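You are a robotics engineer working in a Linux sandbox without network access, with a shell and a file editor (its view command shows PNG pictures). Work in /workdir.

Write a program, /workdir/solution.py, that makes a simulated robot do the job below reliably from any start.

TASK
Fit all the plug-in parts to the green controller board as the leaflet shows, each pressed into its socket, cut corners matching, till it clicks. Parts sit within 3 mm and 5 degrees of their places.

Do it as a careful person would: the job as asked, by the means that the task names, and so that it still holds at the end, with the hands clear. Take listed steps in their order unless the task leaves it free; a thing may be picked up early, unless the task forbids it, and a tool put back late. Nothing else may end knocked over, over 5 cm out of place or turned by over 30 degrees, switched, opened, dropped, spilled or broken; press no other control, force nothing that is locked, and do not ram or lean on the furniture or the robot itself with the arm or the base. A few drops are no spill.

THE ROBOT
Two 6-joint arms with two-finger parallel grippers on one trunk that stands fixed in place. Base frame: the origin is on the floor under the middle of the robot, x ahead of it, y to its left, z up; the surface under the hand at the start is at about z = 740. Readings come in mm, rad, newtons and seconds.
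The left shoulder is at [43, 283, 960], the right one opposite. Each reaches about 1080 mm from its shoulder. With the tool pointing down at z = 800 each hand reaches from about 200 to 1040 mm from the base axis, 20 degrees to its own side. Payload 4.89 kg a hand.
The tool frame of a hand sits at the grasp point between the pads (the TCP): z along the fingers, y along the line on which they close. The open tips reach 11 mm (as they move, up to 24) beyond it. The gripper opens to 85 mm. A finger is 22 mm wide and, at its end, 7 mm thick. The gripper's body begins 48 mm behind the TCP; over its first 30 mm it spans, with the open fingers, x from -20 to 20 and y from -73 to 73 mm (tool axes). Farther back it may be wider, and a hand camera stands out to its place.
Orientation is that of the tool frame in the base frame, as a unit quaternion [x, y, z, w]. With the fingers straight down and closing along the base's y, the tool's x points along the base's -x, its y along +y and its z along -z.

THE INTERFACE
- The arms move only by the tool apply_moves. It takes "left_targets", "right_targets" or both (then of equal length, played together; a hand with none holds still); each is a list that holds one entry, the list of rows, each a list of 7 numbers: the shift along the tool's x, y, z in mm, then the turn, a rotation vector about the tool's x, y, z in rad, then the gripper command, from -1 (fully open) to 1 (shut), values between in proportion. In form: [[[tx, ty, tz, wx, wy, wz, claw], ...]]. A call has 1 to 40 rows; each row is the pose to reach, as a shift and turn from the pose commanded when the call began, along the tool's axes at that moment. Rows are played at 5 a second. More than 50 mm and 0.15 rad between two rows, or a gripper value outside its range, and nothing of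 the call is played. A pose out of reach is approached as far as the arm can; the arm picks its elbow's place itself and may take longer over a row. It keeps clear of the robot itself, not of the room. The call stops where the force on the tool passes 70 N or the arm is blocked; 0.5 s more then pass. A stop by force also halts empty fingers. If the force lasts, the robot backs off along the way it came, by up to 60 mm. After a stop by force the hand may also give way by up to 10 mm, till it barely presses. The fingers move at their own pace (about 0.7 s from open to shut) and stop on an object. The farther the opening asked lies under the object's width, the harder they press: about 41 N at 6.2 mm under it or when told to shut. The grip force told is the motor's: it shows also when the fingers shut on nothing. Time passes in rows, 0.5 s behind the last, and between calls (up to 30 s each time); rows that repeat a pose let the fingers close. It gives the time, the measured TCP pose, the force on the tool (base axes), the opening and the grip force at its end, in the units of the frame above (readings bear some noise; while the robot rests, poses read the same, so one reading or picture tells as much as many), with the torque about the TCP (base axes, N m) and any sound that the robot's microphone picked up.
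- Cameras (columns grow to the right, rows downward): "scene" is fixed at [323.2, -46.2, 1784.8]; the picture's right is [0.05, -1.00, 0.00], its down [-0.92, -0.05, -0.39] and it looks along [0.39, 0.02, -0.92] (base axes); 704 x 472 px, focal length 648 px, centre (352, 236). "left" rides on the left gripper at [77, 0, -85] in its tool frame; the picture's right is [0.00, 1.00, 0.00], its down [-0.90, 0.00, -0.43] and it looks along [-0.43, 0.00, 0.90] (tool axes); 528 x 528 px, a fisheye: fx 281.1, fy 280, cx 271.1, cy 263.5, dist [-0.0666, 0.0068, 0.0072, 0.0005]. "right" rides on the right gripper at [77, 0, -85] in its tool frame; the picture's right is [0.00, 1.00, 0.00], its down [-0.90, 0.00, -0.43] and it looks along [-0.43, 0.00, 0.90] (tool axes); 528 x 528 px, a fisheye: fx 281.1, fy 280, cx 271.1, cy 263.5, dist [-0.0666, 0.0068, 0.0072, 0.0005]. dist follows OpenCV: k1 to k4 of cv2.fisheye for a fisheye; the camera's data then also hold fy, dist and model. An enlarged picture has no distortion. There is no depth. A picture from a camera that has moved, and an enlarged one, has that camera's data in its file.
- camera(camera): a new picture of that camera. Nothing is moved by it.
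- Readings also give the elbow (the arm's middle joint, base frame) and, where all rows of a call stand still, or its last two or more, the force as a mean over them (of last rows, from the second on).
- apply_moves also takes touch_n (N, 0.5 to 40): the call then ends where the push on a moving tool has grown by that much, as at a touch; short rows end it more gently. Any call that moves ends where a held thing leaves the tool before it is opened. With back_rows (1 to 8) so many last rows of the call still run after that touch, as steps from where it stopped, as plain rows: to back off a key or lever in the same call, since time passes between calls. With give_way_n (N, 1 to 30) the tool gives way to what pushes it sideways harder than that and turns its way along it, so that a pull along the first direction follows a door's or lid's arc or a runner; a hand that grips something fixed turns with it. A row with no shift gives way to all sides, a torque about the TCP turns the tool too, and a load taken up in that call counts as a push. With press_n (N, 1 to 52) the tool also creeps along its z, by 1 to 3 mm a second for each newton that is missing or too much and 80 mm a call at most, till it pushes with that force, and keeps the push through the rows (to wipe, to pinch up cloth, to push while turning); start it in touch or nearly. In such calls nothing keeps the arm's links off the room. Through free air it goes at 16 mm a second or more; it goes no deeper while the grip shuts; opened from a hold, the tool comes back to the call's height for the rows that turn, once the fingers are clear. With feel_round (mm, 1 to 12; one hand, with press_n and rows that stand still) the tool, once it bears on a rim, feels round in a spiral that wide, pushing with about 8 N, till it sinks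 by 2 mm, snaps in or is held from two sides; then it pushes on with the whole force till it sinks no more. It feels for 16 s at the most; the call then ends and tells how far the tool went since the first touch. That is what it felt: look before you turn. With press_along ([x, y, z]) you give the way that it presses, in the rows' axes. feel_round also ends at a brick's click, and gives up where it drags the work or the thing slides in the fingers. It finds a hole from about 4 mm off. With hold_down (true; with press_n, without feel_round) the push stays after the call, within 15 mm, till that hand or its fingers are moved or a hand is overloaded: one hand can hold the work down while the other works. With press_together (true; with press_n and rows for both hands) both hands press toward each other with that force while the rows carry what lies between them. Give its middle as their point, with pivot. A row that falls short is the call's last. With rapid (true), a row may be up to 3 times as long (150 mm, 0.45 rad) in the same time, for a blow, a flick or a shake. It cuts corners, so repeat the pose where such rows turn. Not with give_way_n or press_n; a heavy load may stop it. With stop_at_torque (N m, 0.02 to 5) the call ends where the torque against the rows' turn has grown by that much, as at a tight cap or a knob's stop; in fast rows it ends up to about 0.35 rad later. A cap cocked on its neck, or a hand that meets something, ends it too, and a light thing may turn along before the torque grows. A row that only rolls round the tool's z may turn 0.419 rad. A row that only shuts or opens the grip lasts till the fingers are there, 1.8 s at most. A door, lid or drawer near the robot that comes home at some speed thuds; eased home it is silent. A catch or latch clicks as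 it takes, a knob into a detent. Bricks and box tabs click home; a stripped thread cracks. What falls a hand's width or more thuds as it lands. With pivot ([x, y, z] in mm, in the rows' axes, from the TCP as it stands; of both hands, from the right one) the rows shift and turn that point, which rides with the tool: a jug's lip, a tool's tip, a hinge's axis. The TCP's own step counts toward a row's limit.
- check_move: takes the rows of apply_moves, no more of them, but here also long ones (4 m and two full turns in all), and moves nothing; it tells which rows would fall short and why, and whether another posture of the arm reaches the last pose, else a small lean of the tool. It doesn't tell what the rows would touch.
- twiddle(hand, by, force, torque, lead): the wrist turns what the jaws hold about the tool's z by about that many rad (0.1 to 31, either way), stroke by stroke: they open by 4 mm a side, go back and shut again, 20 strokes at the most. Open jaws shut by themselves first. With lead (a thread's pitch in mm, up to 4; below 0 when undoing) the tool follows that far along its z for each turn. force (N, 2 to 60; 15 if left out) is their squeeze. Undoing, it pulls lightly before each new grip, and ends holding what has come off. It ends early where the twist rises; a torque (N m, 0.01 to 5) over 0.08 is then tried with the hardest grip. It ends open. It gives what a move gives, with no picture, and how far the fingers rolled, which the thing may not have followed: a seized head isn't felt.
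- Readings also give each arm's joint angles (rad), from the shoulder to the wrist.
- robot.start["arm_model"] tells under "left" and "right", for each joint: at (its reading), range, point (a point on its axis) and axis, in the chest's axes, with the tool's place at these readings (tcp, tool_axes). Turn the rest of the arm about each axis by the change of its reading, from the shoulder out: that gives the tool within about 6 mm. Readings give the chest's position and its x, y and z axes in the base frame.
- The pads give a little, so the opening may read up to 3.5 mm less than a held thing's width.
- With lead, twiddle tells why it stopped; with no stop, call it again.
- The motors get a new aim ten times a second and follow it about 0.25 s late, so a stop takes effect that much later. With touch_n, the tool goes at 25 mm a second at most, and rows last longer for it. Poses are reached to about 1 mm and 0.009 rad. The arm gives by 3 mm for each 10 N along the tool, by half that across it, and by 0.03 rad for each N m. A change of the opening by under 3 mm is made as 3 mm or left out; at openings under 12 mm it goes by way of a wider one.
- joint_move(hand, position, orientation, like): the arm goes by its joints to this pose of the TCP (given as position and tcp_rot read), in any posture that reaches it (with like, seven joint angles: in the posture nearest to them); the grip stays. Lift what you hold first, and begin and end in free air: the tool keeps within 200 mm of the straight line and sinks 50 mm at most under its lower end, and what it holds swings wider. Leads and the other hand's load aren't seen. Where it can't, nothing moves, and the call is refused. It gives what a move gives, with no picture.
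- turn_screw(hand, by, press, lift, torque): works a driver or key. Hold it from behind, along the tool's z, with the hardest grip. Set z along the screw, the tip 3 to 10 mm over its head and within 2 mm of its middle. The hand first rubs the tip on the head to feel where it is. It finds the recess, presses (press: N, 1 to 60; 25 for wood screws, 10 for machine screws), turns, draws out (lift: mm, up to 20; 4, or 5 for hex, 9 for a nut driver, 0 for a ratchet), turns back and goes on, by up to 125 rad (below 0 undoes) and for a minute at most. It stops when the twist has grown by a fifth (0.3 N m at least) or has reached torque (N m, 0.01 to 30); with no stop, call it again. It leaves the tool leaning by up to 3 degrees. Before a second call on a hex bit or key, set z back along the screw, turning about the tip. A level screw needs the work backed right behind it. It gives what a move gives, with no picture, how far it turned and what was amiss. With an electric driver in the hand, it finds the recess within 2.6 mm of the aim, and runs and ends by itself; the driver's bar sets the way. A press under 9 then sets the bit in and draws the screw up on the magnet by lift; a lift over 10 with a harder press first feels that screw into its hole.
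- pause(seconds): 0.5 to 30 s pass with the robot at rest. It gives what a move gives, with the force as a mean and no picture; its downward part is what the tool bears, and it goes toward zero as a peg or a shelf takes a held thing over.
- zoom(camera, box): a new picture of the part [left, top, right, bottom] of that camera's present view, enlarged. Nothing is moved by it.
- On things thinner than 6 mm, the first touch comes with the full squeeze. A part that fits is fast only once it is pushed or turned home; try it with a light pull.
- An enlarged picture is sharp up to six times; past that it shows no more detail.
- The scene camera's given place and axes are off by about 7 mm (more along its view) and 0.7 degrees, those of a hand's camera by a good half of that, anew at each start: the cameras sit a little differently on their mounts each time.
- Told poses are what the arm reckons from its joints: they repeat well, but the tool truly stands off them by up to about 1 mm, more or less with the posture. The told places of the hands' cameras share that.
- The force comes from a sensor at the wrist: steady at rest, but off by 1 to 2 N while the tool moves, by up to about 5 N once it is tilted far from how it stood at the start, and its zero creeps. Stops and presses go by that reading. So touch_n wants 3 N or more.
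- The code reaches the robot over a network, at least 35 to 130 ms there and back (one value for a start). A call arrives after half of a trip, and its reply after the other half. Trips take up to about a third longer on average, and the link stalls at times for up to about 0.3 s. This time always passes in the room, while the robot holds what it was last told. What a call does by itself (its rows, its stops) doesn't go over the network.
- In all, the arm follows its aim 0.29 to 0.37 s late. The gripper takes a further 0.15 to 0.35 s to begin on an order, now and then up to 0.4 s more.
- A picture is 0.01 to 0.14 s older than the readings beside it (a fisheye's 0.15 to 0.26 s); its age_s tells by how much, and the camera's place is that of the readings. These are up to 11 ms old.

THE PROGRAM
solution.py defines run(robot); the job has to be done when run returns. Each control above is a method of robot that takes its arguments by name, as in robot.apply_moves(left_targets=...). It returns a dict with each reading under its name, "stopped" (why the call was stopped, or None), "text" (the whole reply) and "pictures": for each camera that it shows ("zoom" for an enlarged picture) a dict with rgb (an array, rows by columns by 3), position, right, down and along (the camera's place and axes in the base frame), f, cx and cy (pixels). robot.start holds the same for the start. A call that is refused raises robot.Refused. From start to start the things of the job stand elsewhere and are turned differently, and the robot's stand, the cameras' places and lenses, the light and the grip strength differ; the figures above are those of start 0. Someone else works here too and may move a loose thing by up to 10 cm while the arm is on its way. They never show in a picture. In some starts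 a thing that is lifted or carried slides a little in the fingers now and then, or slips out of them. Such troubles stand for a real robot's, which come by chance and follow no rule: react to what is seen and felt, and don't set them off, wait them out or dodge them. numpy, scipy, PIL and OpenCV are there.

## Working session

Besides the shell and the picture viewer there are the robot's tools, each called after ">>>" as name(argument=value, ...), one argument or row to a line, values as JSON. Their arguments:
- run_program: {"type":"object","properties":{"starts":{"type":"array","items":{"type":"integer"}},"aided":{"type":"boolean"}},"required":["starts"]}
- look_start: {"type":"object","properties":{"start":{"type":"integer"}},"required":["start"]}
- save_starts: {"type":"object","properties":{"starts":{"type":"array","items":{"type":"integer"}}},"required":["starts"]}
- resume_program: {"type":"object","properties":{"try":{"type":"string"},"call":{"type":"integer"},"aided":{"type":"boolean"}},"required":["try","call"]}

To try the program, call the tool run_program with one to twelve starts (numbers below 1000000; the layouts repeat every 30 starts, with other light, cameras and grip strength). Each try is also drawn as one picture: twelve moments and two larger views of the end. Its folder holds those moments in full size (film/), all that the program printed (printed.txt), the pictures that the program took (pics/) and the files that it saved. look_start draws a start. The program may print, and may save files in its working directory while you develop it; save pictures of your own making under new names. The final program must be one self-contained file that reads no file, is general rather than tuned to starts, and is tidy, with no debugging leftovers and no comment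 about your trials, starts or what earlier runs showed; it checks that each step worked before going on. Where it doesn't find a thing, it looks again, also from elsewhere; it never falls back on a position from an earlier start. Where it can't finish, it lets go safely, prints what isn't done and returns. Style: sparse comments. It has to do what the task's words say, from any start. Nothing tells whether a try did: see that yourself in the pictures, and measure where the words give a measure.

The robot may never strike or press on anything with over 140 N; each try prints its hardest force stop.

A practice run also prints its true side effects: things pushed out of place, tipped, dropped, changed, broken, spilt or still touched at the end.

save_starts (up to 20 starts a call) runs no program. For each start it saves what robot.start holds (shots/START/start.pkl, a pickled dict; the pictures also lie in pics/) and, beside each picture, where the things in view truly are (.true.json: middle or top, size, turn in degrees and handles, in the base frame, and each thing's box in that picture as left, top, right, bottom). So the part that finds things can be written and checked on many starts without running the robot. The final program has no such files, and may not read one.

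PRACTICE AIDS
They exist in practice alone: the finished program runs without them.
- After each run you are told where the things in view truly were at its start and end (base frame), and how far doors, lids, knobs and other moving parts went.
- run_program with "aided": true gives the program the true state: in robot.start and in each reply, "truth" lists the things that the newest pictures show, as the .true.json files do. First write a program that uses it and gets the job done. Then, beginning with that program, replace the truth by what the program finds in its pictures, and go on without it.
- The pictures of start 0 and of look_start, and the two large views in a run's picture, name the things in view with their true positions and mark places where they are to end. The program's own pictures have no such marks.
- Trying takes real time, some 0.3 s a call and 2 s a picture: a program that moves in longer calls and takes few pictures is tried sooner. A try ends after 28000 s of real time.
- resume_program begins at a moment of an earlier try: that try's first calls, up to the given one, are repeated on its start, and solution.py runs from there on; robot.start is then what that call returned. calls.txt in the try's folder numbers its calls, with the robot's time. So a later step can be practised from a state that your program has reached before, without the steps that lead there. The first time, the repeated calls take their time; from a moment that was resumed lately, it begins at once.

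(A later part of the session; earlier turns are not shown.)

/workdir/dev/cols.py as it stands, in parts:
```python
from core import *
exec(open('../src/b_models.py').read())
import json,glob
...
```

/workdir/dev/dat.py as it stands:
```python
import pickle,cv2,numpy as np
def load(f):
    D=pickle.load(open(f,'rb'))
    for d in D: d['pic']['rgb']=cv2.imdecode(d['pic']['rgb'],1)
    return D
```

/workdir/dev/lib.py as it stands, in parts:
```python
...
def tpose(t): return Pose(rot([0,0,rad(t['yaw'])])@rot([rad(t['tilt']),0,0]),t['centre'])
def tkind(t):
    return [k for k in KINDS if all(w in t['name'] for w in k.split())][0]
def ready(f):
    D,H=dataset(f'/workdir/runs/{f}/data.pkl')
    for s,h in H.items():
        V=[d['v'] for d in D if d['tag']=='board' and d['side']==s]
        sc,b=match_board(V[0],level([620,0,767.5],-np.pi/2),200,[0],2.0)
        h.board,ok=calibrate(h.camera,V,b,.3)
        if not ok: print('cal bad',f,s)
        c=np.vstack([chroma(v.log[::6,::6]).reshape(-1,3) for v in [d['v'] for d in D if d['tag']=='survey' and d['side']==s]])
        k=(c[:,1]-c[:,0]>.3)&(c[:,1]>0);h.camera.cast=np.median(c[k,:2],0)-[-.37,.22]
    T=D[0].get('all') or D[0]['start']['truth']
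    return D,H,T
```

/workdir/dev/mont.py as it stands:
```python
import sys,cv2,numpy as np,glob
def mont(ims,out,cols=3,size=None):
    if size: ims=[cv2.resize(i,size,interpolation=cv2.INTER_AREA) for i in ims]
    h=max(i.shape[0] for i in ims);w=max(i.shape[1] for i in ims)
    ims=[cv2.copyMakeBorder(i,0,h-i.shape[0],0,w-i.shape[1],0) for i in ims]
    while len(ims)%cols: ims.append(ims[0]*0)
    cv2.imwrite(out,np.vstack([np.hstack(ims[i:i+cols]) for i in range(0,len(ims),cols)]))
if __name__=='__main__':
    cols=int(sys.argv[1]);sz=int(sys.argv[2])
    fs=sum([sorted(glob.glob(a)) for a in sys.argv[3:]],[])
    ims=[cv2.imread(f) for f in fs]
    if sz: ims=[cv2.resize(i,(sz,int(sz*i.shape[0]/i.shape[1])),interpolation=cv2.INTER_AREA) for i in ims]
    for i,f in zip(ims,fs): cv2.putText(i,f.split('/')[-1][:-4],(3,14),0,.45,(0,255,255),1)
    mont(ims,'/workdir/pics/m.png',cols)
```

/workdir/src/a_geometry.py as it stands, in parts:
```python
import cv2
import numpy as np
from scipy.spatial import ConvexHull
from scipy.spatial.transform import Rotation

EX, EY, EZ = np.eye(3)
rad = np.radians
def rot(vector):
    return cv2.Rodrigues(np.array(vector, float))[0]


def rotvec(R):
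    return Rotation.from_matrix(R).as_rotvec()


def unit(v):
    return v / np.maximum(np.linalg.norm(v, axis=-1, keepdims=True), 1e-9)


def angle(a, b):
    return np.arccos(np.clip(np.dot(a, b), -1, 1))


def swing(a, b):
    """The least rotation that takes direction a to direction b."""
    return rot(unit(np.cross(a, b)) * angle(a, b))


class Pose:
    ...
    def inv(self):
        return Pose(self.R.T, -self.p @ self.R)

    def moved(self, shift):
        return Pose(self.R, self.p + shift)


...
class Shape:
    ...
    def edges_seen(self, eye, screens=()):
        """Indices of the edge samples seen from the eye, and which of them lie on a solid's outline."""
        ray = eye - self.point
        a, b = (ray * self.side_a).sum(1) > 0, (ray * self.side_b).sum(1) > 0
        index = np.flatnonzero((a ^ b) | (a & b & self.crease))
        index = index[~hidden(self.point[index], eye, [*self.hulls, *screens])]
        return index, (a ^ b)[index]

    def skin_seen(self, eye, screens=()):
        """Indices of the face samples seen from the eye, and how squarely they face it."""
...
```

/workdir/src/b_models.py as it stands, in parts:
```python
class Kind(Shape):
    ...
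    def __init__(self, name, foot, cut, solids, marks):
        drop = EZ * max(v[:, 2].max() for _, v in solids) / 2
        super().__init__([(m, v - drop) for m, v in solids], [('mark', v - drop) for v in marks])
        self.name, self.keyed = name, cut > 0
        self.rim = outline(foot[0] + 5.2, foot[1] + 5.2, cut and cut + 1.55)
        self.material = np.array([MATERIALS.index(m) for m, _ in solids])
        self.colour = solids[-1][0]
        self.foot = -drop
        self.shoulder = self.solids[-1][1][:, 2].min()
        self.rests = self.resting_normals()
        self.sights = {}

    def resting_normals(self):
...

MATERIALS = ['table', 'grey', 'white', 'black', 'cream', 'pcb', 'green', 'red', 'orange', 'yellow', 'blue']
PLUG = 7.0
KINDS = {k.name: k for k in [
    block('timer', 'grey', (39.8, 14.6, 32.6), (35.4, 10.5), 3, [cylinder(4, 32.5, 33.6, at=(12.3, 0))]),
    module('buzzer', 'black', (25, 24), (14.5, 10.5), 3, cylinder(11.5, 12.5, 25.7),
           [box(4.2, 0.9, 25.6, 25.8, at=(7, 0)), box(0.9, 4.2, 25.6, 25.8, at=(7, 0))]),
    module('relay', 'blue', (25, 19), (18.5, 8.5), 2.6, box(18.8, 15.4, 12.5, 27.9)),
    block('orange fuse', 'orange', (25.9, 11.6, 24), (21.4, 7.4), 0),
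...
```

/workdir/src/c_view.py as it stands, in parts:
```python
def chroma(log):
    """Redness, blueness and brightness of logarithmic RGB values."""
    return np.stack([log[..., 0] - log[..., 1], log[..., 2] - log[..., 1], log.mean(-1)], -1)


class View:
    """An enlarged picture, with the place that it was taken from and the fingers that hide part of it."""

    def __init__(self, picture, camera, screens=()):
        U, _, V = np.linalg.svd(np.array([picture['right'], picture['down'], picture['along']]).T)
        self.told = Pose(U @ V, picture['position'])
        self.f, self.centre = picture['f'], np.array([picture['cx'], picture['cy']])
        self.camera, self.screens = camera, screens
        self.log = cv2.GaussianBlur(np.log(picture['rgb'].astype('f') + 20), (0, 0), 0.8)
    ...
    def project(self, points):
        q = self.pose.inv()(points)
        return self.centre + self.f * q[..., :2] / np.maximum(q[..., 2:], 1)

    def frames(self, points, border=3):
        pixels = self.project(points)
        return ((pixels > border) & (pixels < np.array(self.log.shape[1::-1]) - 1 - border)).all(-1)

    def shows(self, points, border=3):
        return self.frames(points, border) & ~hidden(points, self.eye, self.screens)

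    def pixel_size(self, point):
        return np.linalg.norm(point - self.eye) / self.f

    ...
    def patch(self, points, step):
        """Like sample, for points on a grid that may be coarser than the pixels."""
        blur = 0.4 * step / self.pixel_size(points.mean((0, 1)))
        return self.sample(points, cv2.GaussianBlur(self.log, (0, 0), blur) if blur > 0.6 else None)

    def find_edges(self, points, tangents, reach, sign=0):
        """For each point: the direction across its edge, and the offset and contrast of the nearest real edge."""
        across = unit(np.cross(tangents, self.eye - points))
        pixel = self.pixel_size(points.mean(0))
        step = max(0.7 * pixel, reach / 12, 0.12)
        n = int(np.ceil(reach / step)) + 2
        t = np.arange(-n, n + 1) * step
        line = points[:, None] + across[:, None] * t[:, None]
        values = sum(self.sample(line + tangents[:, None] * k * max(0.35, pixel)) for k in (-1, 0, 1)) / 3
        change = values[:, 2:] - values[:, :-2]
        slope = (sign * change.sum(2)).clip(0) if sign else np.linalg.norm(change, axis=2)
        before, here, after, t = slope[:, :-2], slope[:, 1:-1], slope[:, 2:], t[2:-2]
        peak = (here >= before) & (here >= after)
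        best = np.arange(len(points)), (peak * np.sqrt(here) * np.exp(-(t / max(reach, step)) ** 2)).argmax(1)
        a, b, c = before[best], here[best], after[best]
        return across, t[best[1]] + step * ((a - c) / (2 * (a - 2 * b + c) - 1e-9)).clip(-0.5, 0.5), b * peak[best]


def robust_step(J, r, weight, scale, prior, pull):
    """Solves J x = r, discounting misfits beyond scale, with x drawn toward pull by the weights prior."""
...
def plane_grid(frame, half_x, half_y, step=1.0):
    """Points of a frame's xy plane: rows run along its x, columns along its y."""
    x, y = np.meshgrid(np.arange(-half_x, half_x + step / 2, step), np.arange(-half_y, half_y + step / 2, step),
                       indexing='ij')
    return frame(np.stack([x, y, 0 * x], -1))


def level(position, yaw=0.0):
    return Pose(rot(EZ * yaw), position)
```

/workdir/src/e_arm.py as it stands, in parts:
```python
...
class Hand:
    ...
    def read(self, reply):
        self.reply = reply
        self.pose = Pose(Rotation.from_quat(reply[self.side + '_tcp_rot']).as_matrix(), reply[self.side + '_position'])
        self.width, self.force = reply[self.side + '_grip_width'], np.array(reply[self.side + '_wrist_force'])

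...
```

View /workdir/pics/m.png

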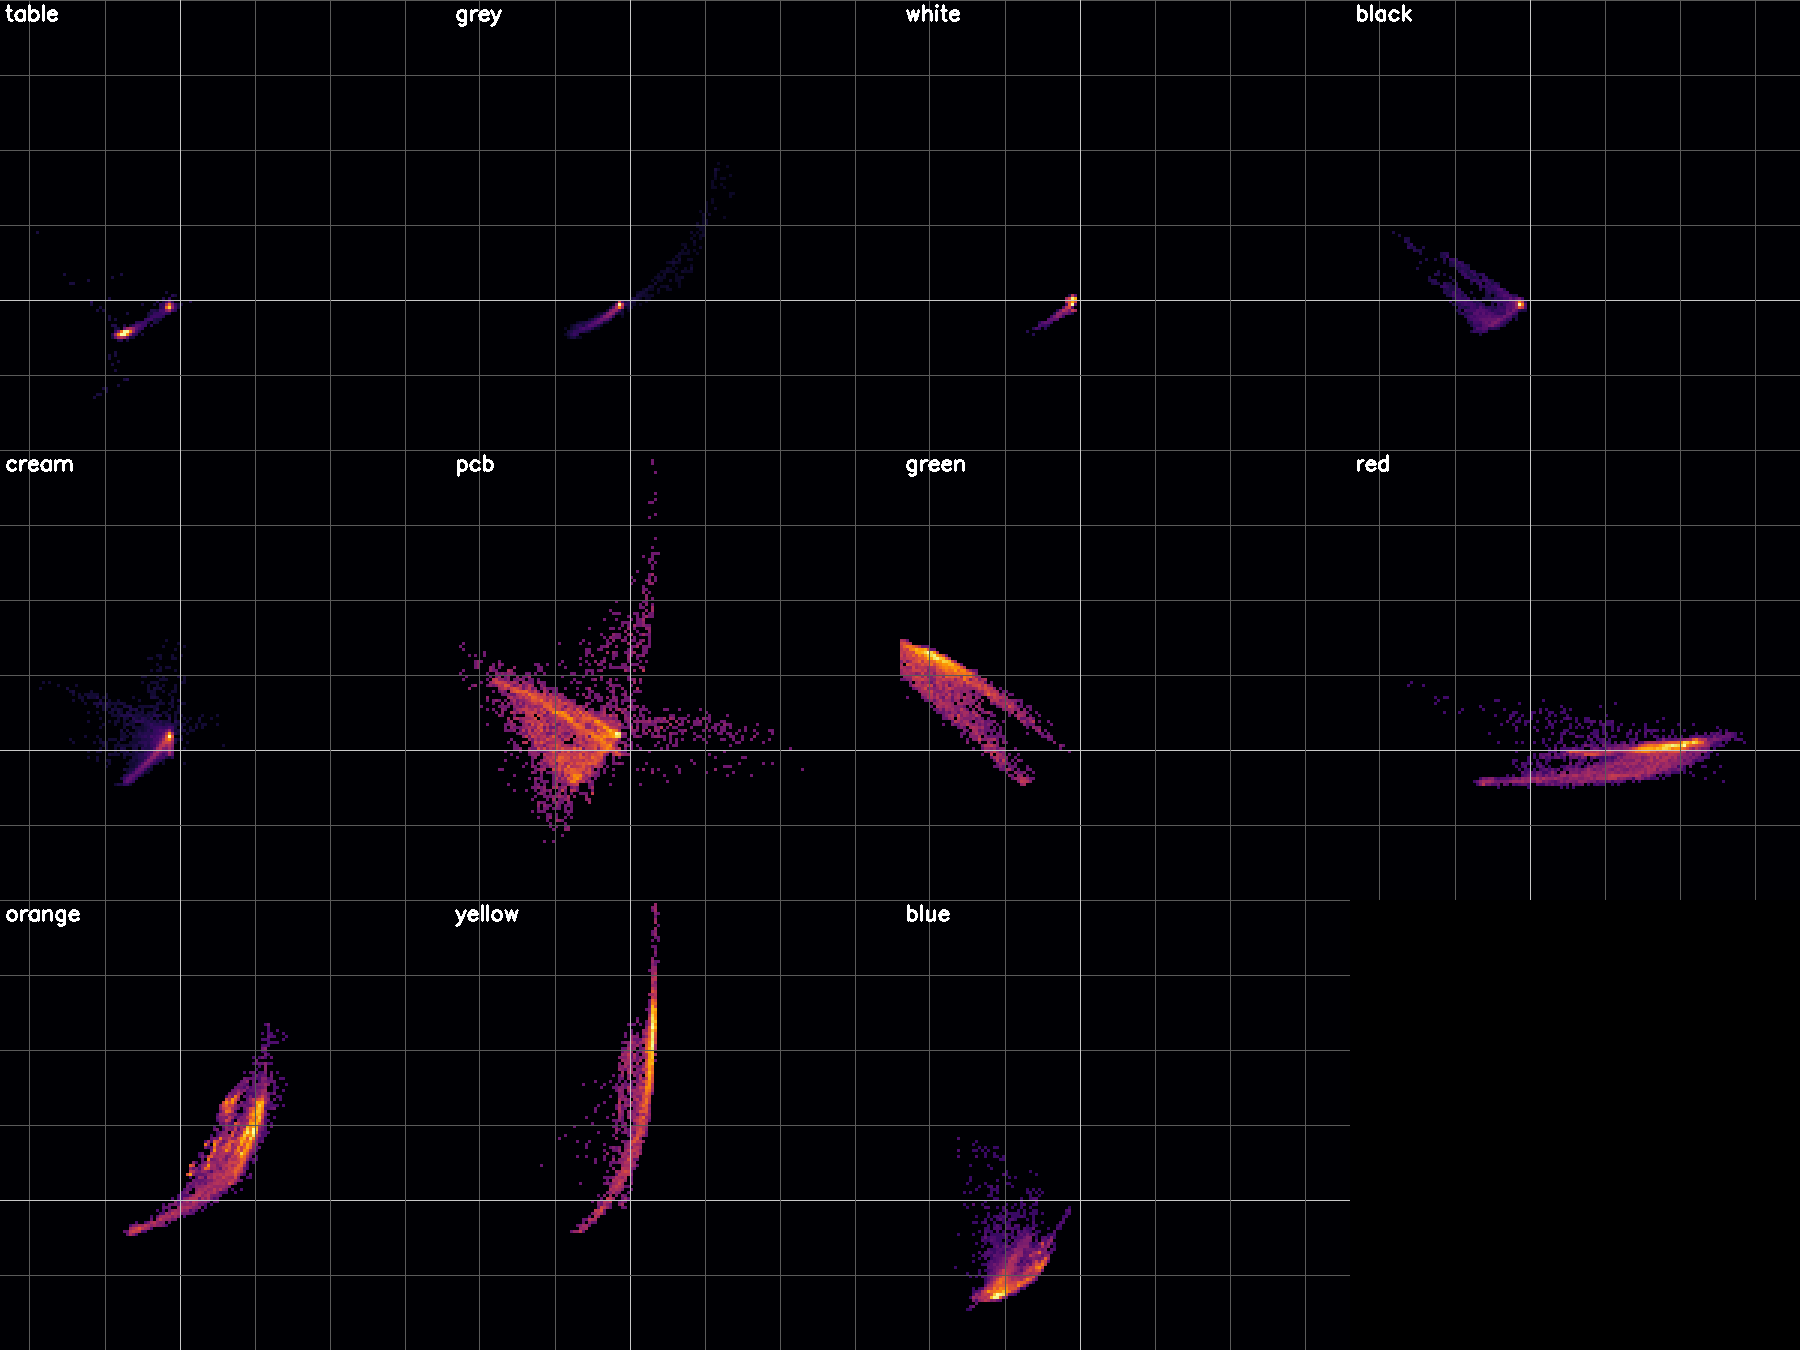

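```bash
cd /workdir; python3 - <<'E'
s=open('src/a_geometry.py').read()
s=s.replace("import numpy as np\n","import numpy as np\nfrom numpy.lib.stride_tricks import sliding_window_view\nfrom scipy import ndimage, sparse\n",1)
s=s.replace("import cv2\n","from functools import cache\n\nimport cv2\n",1)
open('src/a_geometry.py','w').write(s)
s=open('src/b_models.py').read()
s=s.replace("        self.sights = {}\n","        self.radius = np.linalg.norm(self.corners, axis=1).max()\n")
s=s.replace("""MATERIALS = ['table', 'grey', 'white', 'black', 'cream', 'pcb', 'green', 'red', 'orange', 'yellow', 'blue']
""","""# For each material: the two ends of its range of log(R/G), log(B/G), a tolerance, and limits of its log brightness.
TINTS = {
    'table': ((-0.27, 0.17), (-0.35, 0.21), 0.08, 3.5, 6), 'grey': ((0, 0), (-0.04, 0.03), 0.09, 4.3, 6),
    'white': ((0.02, -0.02), (-0.03, 0.02), 0.09, 4.7, 6), 'black': ((0, 0), (-0.05, 0.03), 0.12, 0, 4.9),
    'cream': ((0, -0.04), (-0.04, -0.14), 0.11, 4.3, 6), 'pcb': ((-0.22, -0.1), (-0.85, -0.5), 0.17, 0, 5.3),
    'green': ((-0.32, -0.24), (-1.3, -0.85), 0.2, 3.8, 6), 'red': ((0.45, -0.03), (1.5, -0.1), 0.2, 0, 6),
    'orange': ((0.3, -0.3), (0.72, -0.9), 0.17, 0, 6), 'yellow': ((0.1, -0.5), (0.22, -2), 0.17, 0, 6),
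    'blue': ((-0.22, 0.38), (-0.55, 0.7), 0.15, 0, 6)}
MATERIALS = list(TINTS)
""")
open('src/b_models.py','w').write(s)
s=open('src/c_view.py').read()
s=s.replace('''class View:''','''def likeness(colours, material):
    """From 0 to 1: how well colours, as chroma gives them, suit a material."""
    a, b, tolerance, darkest, lightest = TINTS[material]
    along, offset = np.subtract(b, a), colours[..., :2] - a
    offset -= (offset @ along / (along @ along)).clip(0, 1)[..., None] * along
    light = colours[..., 2]
    inside = (np.minimum(light - darkest, lightest - light) / 0.3 + 0.5).clip(0, 1)
    return (np.exp(-((offset ** 2).sum(-1) / tolerance ** 2) ** 2) * inside).astype('f')


class View:''')
s=s.replace('''    def find_edges(''','''    def colours(self, points, step):
        return chroma(self.patch(points, step)) - [*self.camera.cast, 0]

    def find_edges(''')
open('src/c_view.py','w').write(s)
E
cat > src/d_pose.py <<'E'


def sphere(n):
    k = np.arange(n) + 0.5
    z, a = 1 - 2 * k / n, k * np.pi * (3 - 5 ** 0.5)
    return np.c_[np.sqrt(1 - z * z) * np.cos(a), np.sqrt(1 - z * z) * np.sin(a), z]


def rotations(ups, turns):
    """Rotations that raise each of the directions ups, at so many turns about the vertical."""
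    raised = [swing(up, EZ) if up[2] > -0.999 else rot(EX * np.pi) for up in ups]
    return np.array([rot(EZ * 2 * np.pi * k / turns) @ R for R in raised for k in range(turns)])


SIGHT_LINES = sphere(240)
ANY_ROTATION = rotations([up for up in sphere(200) if up[1] >= 0], 30)
HALF_TURN = Pose(rot(EZ * np.pi), np.zeros(3))
EDGE_WORTH, SAMPLES, CELL = 3.0, 72, 1.5


def edge_weights(shape, index, on_outline, ray):
    return shape.length[index] * np.linalg.norm(np.cross(shape.tangent[index], ray), axis=1) * np.where(on_outline, 1, 0.6)


def even_choice(weights):
    total = np.cumsum(weights)
    return np.searchsorted(total, (np.arange(SAMPLES) + 0.5) * total[-1] / SAMPLES), np.full(SAMPLES, total[-1] / SAMPLES)


@cache
def sights(kind):
    """From every side: indices of seen edge samples, of seen face samples, and what each is worth."""
    found = []
    for ray in SIGHT_LINES:
        edges, on_outline = kind.edges_seen(ray * 250)
        skin, facing = kind.skin_seen(ray * 250)
        i, length = even_choice(edge_weights(kind, edges, on_outline, ray))
        j, area = even_choice(facing)
        found.append((edges[i], skin[j], np.r_[length * EDGE_WORTH, area]))
    return [np.array(column) for column in zip(*found)]


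class Sighting:
    """What a view shows round a point, resampled on a plane that faces the camera."""
    HALF, STEP = 48.0, CELL / 2

    def __init__(self, view, centre):
        self.view, self.distance = view, np.linalg.norm(view.eye - centre)
        self.frame = Pose(swing(EZ, unit(view.eye - centre)), centre)
        grid = plane_grid(self.frame, self.HALF, self.HALF, self.STEP)
        self.shown = view.shows(grid.reshape(-1, 3)).reshape(grid.shape[:2])
        self.colours = view.colours(grid, self.STEP)
        bins = tuple(np.moveaxis(((self.colours + [1.5, 2, -3]) / [0.05, 0.05, 0.08]).astype(int).clip(0, 59), 2, 0))
        around = view.frames(grid) & (np.linalg.norm(grid - centre, axis=2) > 27)
        counts = np.zeros((60, 60, 60), 'f')
        np.add.at(counts, tuple(b[around] for b in bins), 1 / max(around.sum(), 500))
        common = (ndimage.uniform_filter(counts, 3)[bins] * 27 / 0.08).clip(0, 1)
        self.background = np.maximum(common, likeness(self.colours, 'table'))
        self.vote = cache(self.vote)
        self.edges = cache(self.edges)

    def flatten(self, local):
        return local[..., :2] * (self.distance / (self.distance - local[..., 2:]))

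    def vote(self, material):
        return (likeness(self.colours, MATERIALS[material]) - self.background - 0.2) * self.shown

    def edges(self):
        """Edge strength for eight directions."""
        a, b, light = np.moveaxis(self.colours, 2, 0)
        image = np.dstack([a * 0.8, b * 0.8, light * 1.7]).astype('f')
        gx, gy = cv2.Sobel(image, -1, 0, 1) / 4, cv2.Sobel(image, -1, 1, 0) / 4
        total = np.linalg.norm(np.dstack([gx, gy]), axis=2) + 1e-6
        maps = []
        for turn in np.arange(8) * np.pi / 8:
            share = np.linalg.norm(gy * np.cos(turn) - gx * np.sin(turn), axis=2) / total
            maps.append(((share ** 8 * total / (total + 0.12) - 0.2) * self.shown).astype('f'))
        return maps

    def rough_scores(self, kind, turns, centres):
        """Scores of a kind at each rotation, for each of that rotation's centres."""
        local = self.frame.R.T @ turns
        edges, skin, worth = (table[(local[:, 2] @ SIGHT_LINES.T).argmax(1)] for table in sights(kind))
        points = np.concatenate([kind.point[edges], kind.skin[skin]], 1) @ local.transpose(0, 2, 1)
        tangents = kind.tangent[edges] @ local.transpose(0, 2, 1)
        materials, slot = np.unique(kind.material, return_inverse=True)
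        channel = np.c_[np.round(np.arctan2(tangents[..., 1], tangents[..., 0]) * 8 / np.pi).astype(int) % 8,
                        8 + slot[kind.skin_owner[skin]]]
        half, play = int(kind.radius / CELL) + 1, 13
        cell = np.round(self.flatten(points) / CELL).astype(int).clip(-half, half) + half
        size, margin = 2 * half + 1, round(self.HALF / CELL) - half - play
        maps = np.array([cv2.GaussianBlur(m.astype('f'), (0, 0), 1.0)[::2, ::2] for m in [*self.edges(), *map(self.vote, materials)]])
        windows = sliding_window_view(maps[:, margin:len(maps[0]) - margin, margin:len(maps[0]) - margin], (2 * play + 1,) * 2, (1, 2))
        column = (channel * size + cell[..., 0]) * size + cell[..., 1]
        templates = sparse.csr_matrix((worth.ravel().astype('f'), column.ravel(), np.arange(len(turns) + 1) * 2 * SAMPLES),
                                      (len(turns), len(maps) * size * size))
        scores = templates @ windows.reshape(templates.shape[1], -1)
        shift = np.round(self.flatten(self.frame.inv()(centres)) / CELL).astype(int).clip(-play, play) + play
        return np.take_along_axis(scores, shift[..., 0] * (2 * play + 1) + shift[..., 1], 1)

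    def assess(self, kind, pose):
        """Edge length that is matched and that is in sight; likewise the colour votes and their area."""
        eye = pose.inv()(self.view.eye)
        points, tangents, weights = edges_in(self.view, kind, pose)
        if len(points) < 10:
            return np.zeros(4)
        _, offset, contrast = self.view.find_edges(points, tangents, 1.0)
        tolerance = 0.3 + 0.35 * self.view.pixel_size(pose.p)
        matched = weights @ (contrast / (contrast + 0.03) * np.exp(-(offset / tolerance) ** 2))
        index, facing = kind.skin_seen(eye)
        cell = np.round((self.flatten((self.frame.inv() * pose)(kind.skin[index])) + self.HALF) / self.STEP).astype(int)
        i, j = cell.clip(0, len(self.shown) - 1).T
        material = kind.material[kind.skin_owner[index]]
        votes = sum((self.vote(m)[i, j] * facing)[material == m].sum() for m in set(material))
        return np.array([matched, weights.sum(), votes, facing @ self.shown[i, j]])


def edges_in(view, shape, pose):
    eye = pose.inv()(view.eye)
    index, on_outline = shape.edges_seen(eye)
    points = pose(shape.point[index])
    shown = view.shows(points)
    return points[shown], shape.tangent[index[shown]] @ pose.R.T, edge_weights(shape, index, on_outline, unit(eye))[shown]


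def refine(shape, pose, views, slack, axes=np.eye(3), reaches=(2.5, 1.6, 1.0, 0.7)):
    """Moves a pose onto the edges in the views; slack says how far it may go along and about the axes."""
    start, shifts = pose, np.zeros((len(views), 3))
    prior = np.r_[slack, [0.4 if len(views) > 1 else 0.01] * shifts.size] ** -2.0
    for reach in reaches:
        blocks = [np.zeros((0, len(prior) + 2))]
        for k, view in enumerate(views):
            points, tangents, weights = edges_in(view, shape, pose.moved(shifts[k]))
            if len(points) > 10:
                across, offset, contrast = view.find_edges(points, tangents, reach)
                J = np.zeros((len(points), len(prior)))
                J[:, :3], J[:, 3:6], J[:, 6 + 3 * k:9 + 3 * k] = across @ axes, np.cross(points - pose.p, across) @ axes, across
                trust = weights * contrast / (contrast + 0.08) / (0.35 + 0.5 * view.pixel_size(pose.p)) ** 2
                blocks.append(np.c_[J, offset, trust])
        A = np.vstack(blocks)
        pull = np.r_[(start.p - pose.p) @ axes, rotvec(start.R @ pose.R.T) @ axes, -shifts.ravel()]
        x = robust_step(A[:, :-2], A[:, -2], A[:, -1], reach / 3, prior, pull)
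        pose, shifts = Pose(rot(axes @ x[3:6]) @ pose.R, pose.p + axes @ x[:3]), shifts + x[6:].reshape(-1, 3)
    return pose, shifts


class Fit:
    """A kind of part at the pose, near a first guess, that suits the sightings best."""

    def __init__(self, kind, guess, sightings, slack, **options):
        self.kind = kind
        self.pose, shifts = refine(kind, guess, [s.view for s in sightings], slack, **options)
        matched, length, votes, area = np.mean([s.assess(kind, self.pose.moved(d)) for s, d in zip(sightings, shifts)], 0)
        self.score = EDGE_WORTH * (matched - 0.35 * length) + votes - 4 * np.mean(shifts ** 2) * 3
        self.edge_share, self.colour_share = matched / max(length, 20), votes / max(area, 50)

    @property
    def good(self):
        return self.edge_share > 0.5 and self.edge_share + self.colour_share / 2 > 0.6


def search(kind, sightings, floors, resting, keep=4):
    """Fits of a kind round the sightings' centre, its lowest point at one of the heights floors."""
    turns = rotations(np.array(kind.rests)[[0, 2, 4, 5]], 36) if resting else ANY_ROTATION
    grid = plane_grid(level(sightings[0].frame.p * [1, 1, 0]), 12, 12, CELL if resting else 2).reshape(-1, 3)
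    grid = np.vstack([grid + EZ * z for z in floors])
    centres = (grid - EZ * (turns[:, 2] @ kind.corners.T).min(1)[:, None, None]).astype('f')
    scores = sum(s.rough_scores(kind, turns, centres) for s in sightings)
    best, fits = scores.max(1), []
    height = 1.0 if len(floors) == 1 else 4.0
    slack = (9, 9, height, 0.02, 0.02, 0.5) if resting else (9, 9, 4, 0.3, 0.3, 0.3)
    for _ in range(keep):
        k = best.argmax()
        fits.append(Fit(kind, Pose(turns[k], centres[k, scores[k].argmax()]), sightings, slack))
        for same in (turns[k], turns[k] @ HALF_TURN.R):
            best[(turns * same).sum((1, 2)) > 1 + 2 * np.cos(rad(25))] = -np.inf
    return fits
E
cd dev; sed -i 's/np.median(c\[k,:2\],0)-\[-.37,.22\]/np.median(c[k,:2],0)-[-.30,.19]/' lib.py; cat >> lib.py <<'E'
def perr(k,F,T):
    a=[np.degrees(np.linalg.norm(rotvec(F.R.T@T.R@S))) for S in (np.eye(3),HALF_TURN.R)]
    return np.linalg.norm(F.p-T.p).round(1),round(min(a),1),'FLIP' if a[1]<a[0] and k.keyed else ''
def overlay(v,k,F,half=None,size=240):
    im=np.clip(np.exp(v.log)-20,0,255).astype('uint8')[:,:,::-1].copy();u=v.project(F.p);h=half or 32/v.pixel_size(F.p);s=size/2/h
    M=np.array([[s,0,size/2-s*u[0]],[0,s,size/2-s*u[1]]]);im=cv2.warpAffine(im,M,(size,size),flags=cv2.INTER_CUBIC)
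    if k is not None:
        for q in (v.project(edges_in(v,k,F)[0])*s+M[:,2]).round().astype(int):
            if 0<=q.min() and q.max()<size: im[q[1],q[0]]=(255,0,255)
    return im
E
cat > t1.py <<'E'
from lib import *
rng=np.random.default_rng(0)
tag=sys.argv[1]
for f in sys.argv[2:]:
    D,H,T=ready(f)
    for t in T:
        if 'yaw' not in t: continue
        k=KINDS[tkind(t)];F=tpose(t);c=F.p+rng.uniform(-5,5,3)
        V=[d['v'] for d in D if d['tag']==tag and d['v'].shows(c[None],30 if tag=='survey' else 150)[0] and (tag!='part' or d['t']['centre']==t['centre'])]
        V=sorted(V,key=lambda v:v.pixel_size(c))[:3]
        if not V: continue
        sights(k);t0=time.time();S=[Sighting(v,c) for v in V];t1=time.time()
        fl=[740] if t['foot_top_z'][0]<742 and abs(t['tilt']-93)<4 else [740,743,746.5,750]
        a=max(search(k,S,fl,True,3),key=lambda f:f.score);t2=time.time()
        b=max(search(k,S,fl,False),key=lambda f:f.score);t3=time.time()
        print('%-16s'%k.name,len(V),'%4d'%t['tilt'],*['| %4d e%.2f c%.2f %4.1f %5.1f %4s'%(x.score,x.edge_share,x.colour_share,*perr(k,x.pose,F)) for x in(a,b)],'t %.2f %.2f %.2f'%(t1-t0,t2-t1,t3-t2))
E
export OMP_NUM_THREADS=1 OPENBLAS_NUM_THREADS=1; time python3 t1.py survey 011_start3 008_start6
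```

```text
cal bad 011_start3 right
timer            3   90 |  498 e0.46 c0.31  0.4   0.6      |  497 e0.45 c0.31  1.4   6.6      t 0.06 0.14 0.74
relay            3   96 |  566 e0.58 c0.67  1.0   0.6      |  566 e0.58 c0.67  1.0   0.7      t 0.08 0.18 0.63
relay            3   96 |  469 e0.54 c0.53  1.8   0.9      |  479 e0.54 c0.53  3.1   1.6      t 0.08 0.17 0.56
relay            3   96 |  367 e0.45 c0.44  1.6   0.8      |  348 e0.45 c0.43  2.7   6.8      t 0.08 0.17 0.54
buzzer           3    0 |  203 e0.63 c0.02  2.1   0.8      |  187 e0.63 c0.00  1.9   4.0      t 0.08 0.19 0.88
orange fuse      3   90 |  522 e0.56 c0.65  2.4   0.6      |  522 e0.56 c0.65  2.4   1.2      t 0.07 0.12 0.49
red fuse         3   90 |  591 e0.52 c0.80  1.4   1.0      |  596 e0.52 c0.80  1.0   2.0      t 0.07 0.14 0.89
red lamp         2   94 |  351 e0.53 c0.57  1.8   0.5      |  348 e0.52 c0.57  2.1   0.7      t 0.05 0.11 0.35
yellow lamp      3   94 |  430 e0.58 c0.68  3.1   0.5      |  431 e0.59 c0.68  3.1   2.5      t 0.07 0.17 0.82
green lamp       3   94 |  357 e0.53 c0.63  2.1   0.1      |  377 e0.57 c0.63  3.3   1.2      t 0.08 0.15 0.51
green lamp       3   94 |  343 e0.50 c0.67  1.4   1.4      |  351 e0.51 c0.67  2.2   2.9      t 0.08 0.15 0.56
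red lamp         3   94 |  325 e0.47 c0.63  1.6   0.5      |  338 e0.49 c0.63  3.1   2.7      t 0.07 0.15 0.49
yellow lamp      2   94 |  440 e0.66 c0.61  1.7   0.7      |  446 e0.67 c0.61  2.9   0.7      t 0.05 0.10 0.33
coding block     2   90 |  337 e0.53 c0.69  1.3   0.5      |  362 e0.62 c0.69  1.2  10.4      t 0.05 0.08 0.35
orange terminal  3   90 |  422 e0.62 c0.77  1.7   1.7      |  432 e0.65 c0.77  1.8   3.9      t 0.07 0.13 0.82
grey terminal    3   90 |  609 e0.53 c0.66  0.8   0.7      |  612 e0.54 c0.66  1.9   3.9      t 0.08 0.13 0.66
timer            3   71 |  798 e0.48 c0.54  2.6  15.5      | 1019 e0.71 c0.56  1.2   2.9      t 0.08 0.17 0.88
relay            3   99 |  645 e0.63 c0.69  1.1   2.8      |  642 e0.62 c0.69  1.1   3.5      t 0.08 0.22 0.71
relay            3  102 |  605 e0.61 c0.65  1.8   5.1      |  625 e0.62 c0.68  1.9   1.6      t 0.08 0.19 0.81
relay            3   96 |  524 e0.59 c0.55  1.5   0.8      |  526 e0.59 c0.55  2.4   2.2      t 0.07 0.17 0.50
buzzer           3    0 |  346 e0.62 c0.30  1.4   0.1      |  342 e0.61 c0.30  1.3   0.9      t 0.07 0.17 0.69
orange fuse      3  104 |  359 e0.46 c0.49  1.8  13.7      |  504 e0.68 c0.53  2.2  10.0      t 0.08 0.14 0.65
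red fuse         3   90 |  599 e0.64 c0.72  1.6   0.3      |  600 e0.64 c0.72  1.6   0.6      t 0.08 0.12 0.47
red lamp         3   94 |  455 e0.67 c0.69  1.4   1.4      |  455 e0.67 c0.69  1.3   2.0      t 0.07 0.16 0.74
yellow lamp      3   94 |  455 e0.70 c0.61  1.3   0.9      |  457 e0.70 c0.62  1.4   1.1      t 0.07 0.16 0.53
green lamp       3   94 |  409 e0.62 c0.63  1.5   0.4      |  410 e0.62 c0.63  1.7   0.7      t 0.08 0.16 0.50
green lamp       3   94 |  414 e0.64 c0.66  1.2   0.5      |  399 e0.63 c0.62  0.8  60.4      t 0.08 0.16 0.52
red lamp         3   94 |  387 e0.60 c0.59  1.3   1.2      |  390 e0.60 c0.59  1.8   2.1      t 0.07 0.16 0.55
yellow lamp      3   94 |  440 e0.71 c0.59  1.1   0.9      |  443 e0.71 c0.59  1.3   1.3      t 0.07 0.14 0.56
coding block     3   90 |  421 e0.75 c0.73  0.6   0.8      |  425 e0.75 c0.73  0.6   1.5      t 0.08 0.12 0.46
orange terminal  3   90 |  342 e0.70 c0.49  1.6   0.6      |  351 e0.71 c0.49  1.7   1.2      t 0.08 0.13 0.53
grey terminal    3   90 |  651 e0.65 c0.61  1.6   1.4      |  660 e0.66 c0.61  2.1   2.8      t 0.08 0.14 0.52
real	0m35.781s
user	0m33.173s
sys	0m2.218s
```

```bash
cd /workdir/dev; cat > t2.py <<'E'
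from lib import *
rng=np.random.default_rng(0);ims=[]
for f in sys.argv[1:]:
    D,H,T=ready(f)
    for t in T:
        k=KINDS[tkind(t)];c=t['centre']+rng.uniform(-3,3,3)
        V=[d['v'] for d in D if d['tag']=='part' and d['t']['centre']==t['centre']][:2]
        S=[Sighting(v,c) for v in V]
        fl=[740,743,746.5,750]
        a=max(search(k,S,fl,True,2)+search(k,S,fl,False,3),key=lambda f:f.score)
        b=Fit(k,a.pose*HALF_TURN,S,(3,3,3,.1,.1,.1),reaches=(1.6,1,.7));a=Fit(k,a.pose,S,(3,3,3,.1,.1,.1),reaches=(1.6,1,.7))
        F=tpose(t) if 'yaw' in t else a.pose
        print('%-16s'%k.name,len(V),'%4d'%t.get('tilt',-1),*['| %4d e%.2f c%.2f %4.1f %5.1f %4s'%(x.score,x.edge_share,x.colour_share,*perr(k,x.pose,F)) for x in(a,b)],'d %d'%(a.score-b.score),'ang %d'%np.degrees(angle(unit(V[0].eye-c),unit(V[1].eye-c))))
        if f==sys.argv[1]: ims+=[overlay(v,k,a.pose,size=300) for v in V[:2]]
mont(ims,'../pics/m.png',6)
E
export OMP_NUM_THREADS=1 OPENBLAS_NUM_THREADS=1; time python3 t2.py 008_start0 008_start6 008_start7
```

```text
timer            2  106 | 1200 e0.74 c0.70  0.7   1.2      | 1157 e0.69 c0.70  0.4   1.5 FLIP d 43 ang 34
relay            2   96 |  793 e0.82 c0.72  0.5   1.2      |  743 e0.77 c0.72  0.5   1.2 FLIP d 49 ang 33
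relay            2   96 |  690 e0.73 c0.69  1.3   1.3      |  633 e0.67 c0.67  1.3   1.1 FLIP d 57 ang 37
relay            2   96 |  680 e0.76 c0.63  0.8   1.0      |  638 e0.72 c0.62  0.8   0.9 FLIP d 41 ang 34
buzzer           2    0 |  564 e0.74 c0.55  0.7   0.6      |  544 e0.72 c0.54  0.7   0.3 FLIP d 19 ang 35
orange fuse      2   90 |  589 e0.80 c0.54  1.2   1.3      |  585 e0.80 c0.54  1.2   1.3      d 4 ang 34
red fuse         2   90 |  630 e0.78 c0.70  1.0   3.1      |  629 e0.78 c0.70  1.0   3.1      d 0 ang 33
red lamp         2   94 |  508 e0.79 c0.65  1.3   0.8      |  447 e0.70 c0.64  1.3   1.3 FLIP d 60 ang 37
yellow lamp      2   94 |  548 e0.82 c0.63  0.5   0.8      |  474 e0.73 c0.59  0.5   0.9 FLIP d 74 ang 22
green lamp       2   94 |  540 e0.80 c0.65  1.9   0.5      |  463 e0.69 c0.65  1.9   0.5 FLIP d 76 ang 33
green lamp       2   94 |  486 e0.74 c0.65  1.6   0.8      |  433 e0.67 c0.64  1.7   1.1 FLIP d 52 ang 34
red lamp         2   94 |  523 e0.81 c0.66  1.1   0.9      |  475 e0.73 c0.66  1.2   1.1 FLIP d 48 ang 34
yellow lamp      2   94 |  569 e0.80 c0.72  1.7   0.9      |  505 e0.70 c0.73  1.7   1.3 FLIP d 64 ang 39
coding block     2   90 |  378 e0.81 c0.54  1.1   1.1      |  375 e0.81 c0.54  1.1   1.1      d 3 ang 34
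orange terminal  2   90 |  411 e0.79 c0.54  1.1   0.4      |  354 e0.69 c0.53  1.1   0.4 FLIP d 56 ang 37
grey terminal    2   90 |  718 e0.70 c0.65  1.1   0.7      |  670 e0.64 c0.64  1.1   0.7 FLIP d 48 ang 34
green terminal   2   -1 |  588 e0.69 c0.67  0.0   0.0      |  534 e0.61 c0.65  0.2   1.0 FLIP d 53 ang 33
green terminal   2   -1 |  166 e0.43 c0.22  0.0   0.0      |  170 e0.44 c0.21  0.1   0.3 FLIP d -4 ang 32
timer            2   71 |  940 e0.62 c0.59  0.8   3.7      |  932 e0.62 c0.57  0.8   4.5 FLIP d 8 ang 32
relay            2   99 |  808 e0.80 c0.74  0.9   0.5      |  757 e0.75 c0.73  0.9   0.5 FLIP d 51 ang 33
relay            2  102 |  748 e0.77 c0.73  1.2   0.8      |  713 e0.73 c0.73  1.3   0.8 FLIP d 35 ang 34
relay            2   96 |  708 e0.77 c0.67  1.0   0.9      |  652 e0.71 c0.66  1.1   0.7 FLIP d 56 ang 34
buzzer           2    0 |  435 e0.75 c0.32  1.0   0.7      |  391 e0.69 c0.31  1.0   0.8 FLIP d 44 ang 34
orange fuse      2  104 |  617 e0.79 c0.68  1.0  10.4      |  612 e0.79 c0.68  1.0  10.4      d 5 ang 34
red fuse         2   90 |  623 e0.75 c0.70  2.6   2.7      |  621 e0.75 c0.70  2.6   2.7      d 2 ang 32
red lamp         2   94 |  549 e0.80 c0.74  0.8   1.4      |  499 e0.73 c0.75  0.9   1.4 FLIP d 50 ang 34
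yellow lamp      2   94 |  527 e0.78 c0.65  0.8   1.3      |  468 e0.69 c0.65  0.8   1.5 FLIP d 59 ang 32
green lamp       2   94 |  482 e0.78 c0.63  1.5   0.3      |  428 e0.70 c0.61  1.8   1.0 FLIP d 53 ang 33
green lamp       2   94 |  466 e0.79 c0.59  1.5   0.2      |  415 e0.72 c0.58  1.7   0.4 FLIP d 50 ang 33
red lamp         2   94 |  526 e0.82 c0.64  0.9   0.8      |  463 e0.73 c0.62  0.9   0.9 FLIP d 63 ang 34
yellow lamp      2   94 |  533 e0.77 c0.69  1.1   1.4      |  461 e0.67 c0.68  1.1   1.7 FLIP d 71 ang 33
coding block     2   90 |  421 e0.74 c0.73  0.9   1.5      |  419 e0.74 c0.74  0.9   1.5      d 2 ang 32
orange terminal  2   90 |  448 e0.84 c0.56  0.8   0.4      |  362 e0.66 c0.56  0.8   0.3 FLIP d 86 ang 33
grey terminal    2   90 |  746 e0.69 c0.70  1.3   1.5      |  702 e0.65 c0.69  1.4   1.4 FLIP d 44 ang 32
timer            2   90 | 1092 e0.72 c0.67  1.8   1.1      | 1026 e0.65 c0.66  1.7   1.2 FLIP d 66 ang 24
relay            2   96 |  759 e0.77 c0.68  1.7   1.3      |  700 e0.71 c0.66  1.7   1.3 FLIP d 58 ang 28
relay            2   96 |  654 e0.69 c0.67  1.3   0.5      |  614 e0.65 c0.66  1.9   0.3 FLIP d 39 ang 31
relay            2   96 |  706 e0.72 c0.68  1.7   0.8      |  664 e0.68 c0.67  2.0   0.8 FLIP d 42 ang 31
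buzzer           2    0 |  306 e0.72 c0.12  1.6   0.5      |  276 e0.67 c0.12  1.6   0.8 FLIP d 29 ang 34
orange fuse      2   90 |  541 e0.80 c0.52  1.3   1.9      |  539 e0.80 c0.52  1.3   1.9      d 2 ang 31
red fuse         2   90 |  655 e0.71 c0.74  2.3   1.8      |  650 e0.71 c0.74  2.3   1.8      d 4 ang 32
red lamp         2   94 |  483 e0.76 c0.65  1.4   0.4      |  432 e0.69 c0.64  1.6   1.4 FLIP d 50 ang 32
yellow lamp      2   94 |  501 e0.79 c0.66  1.5   0.1      |  449 e0.70 c0.65  1.6   0.4 FLIP d 52 ang 30
green lamp       2   94 |  526 e0.78 c0.72  0.8   0.9      |  481 e0.72 c0.71  0.9   1.5 FLIP d 44 ang 32
green lamp       2  102 |  482 e0.74 c0.67  1.4   1.0      |  444 e0.68 c0.67  1.6   0.5 FLIP d 37 ang 32
red lamp         2   73 |  513 e0.78 c0.68  0.9   0.4      |  452 e0.70 c0.68  1.1   0.6 FLIP d 60 ang 32
yellow lamp      2  106 |  549 e0.81 c0.67  0.8  24.2      |  482 e0.73 c0.66  0.7  24.1 FLIP d 66 ang 32
coding block     2    0 |  310 e0.85 c0.57  1.0   0.7      |  309 e0.85 c0.56  1.0   0.7      d 0 ang 34
orange terminal  2   90 |  421 e0.84 c0.51  1.1   0.3      |  349 e0.69 c0.51  1.1   0.2 FLIP d 72 ang 31
grey terminal    2   90 |  721 e0.67 c0.65  1.5   1.1      |  684 e0.63 c0.64  1.6   1.0 FLIP d 36 ang 29
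real	0m39.963s
user	0m37.790s
sys	0m2.067s
```

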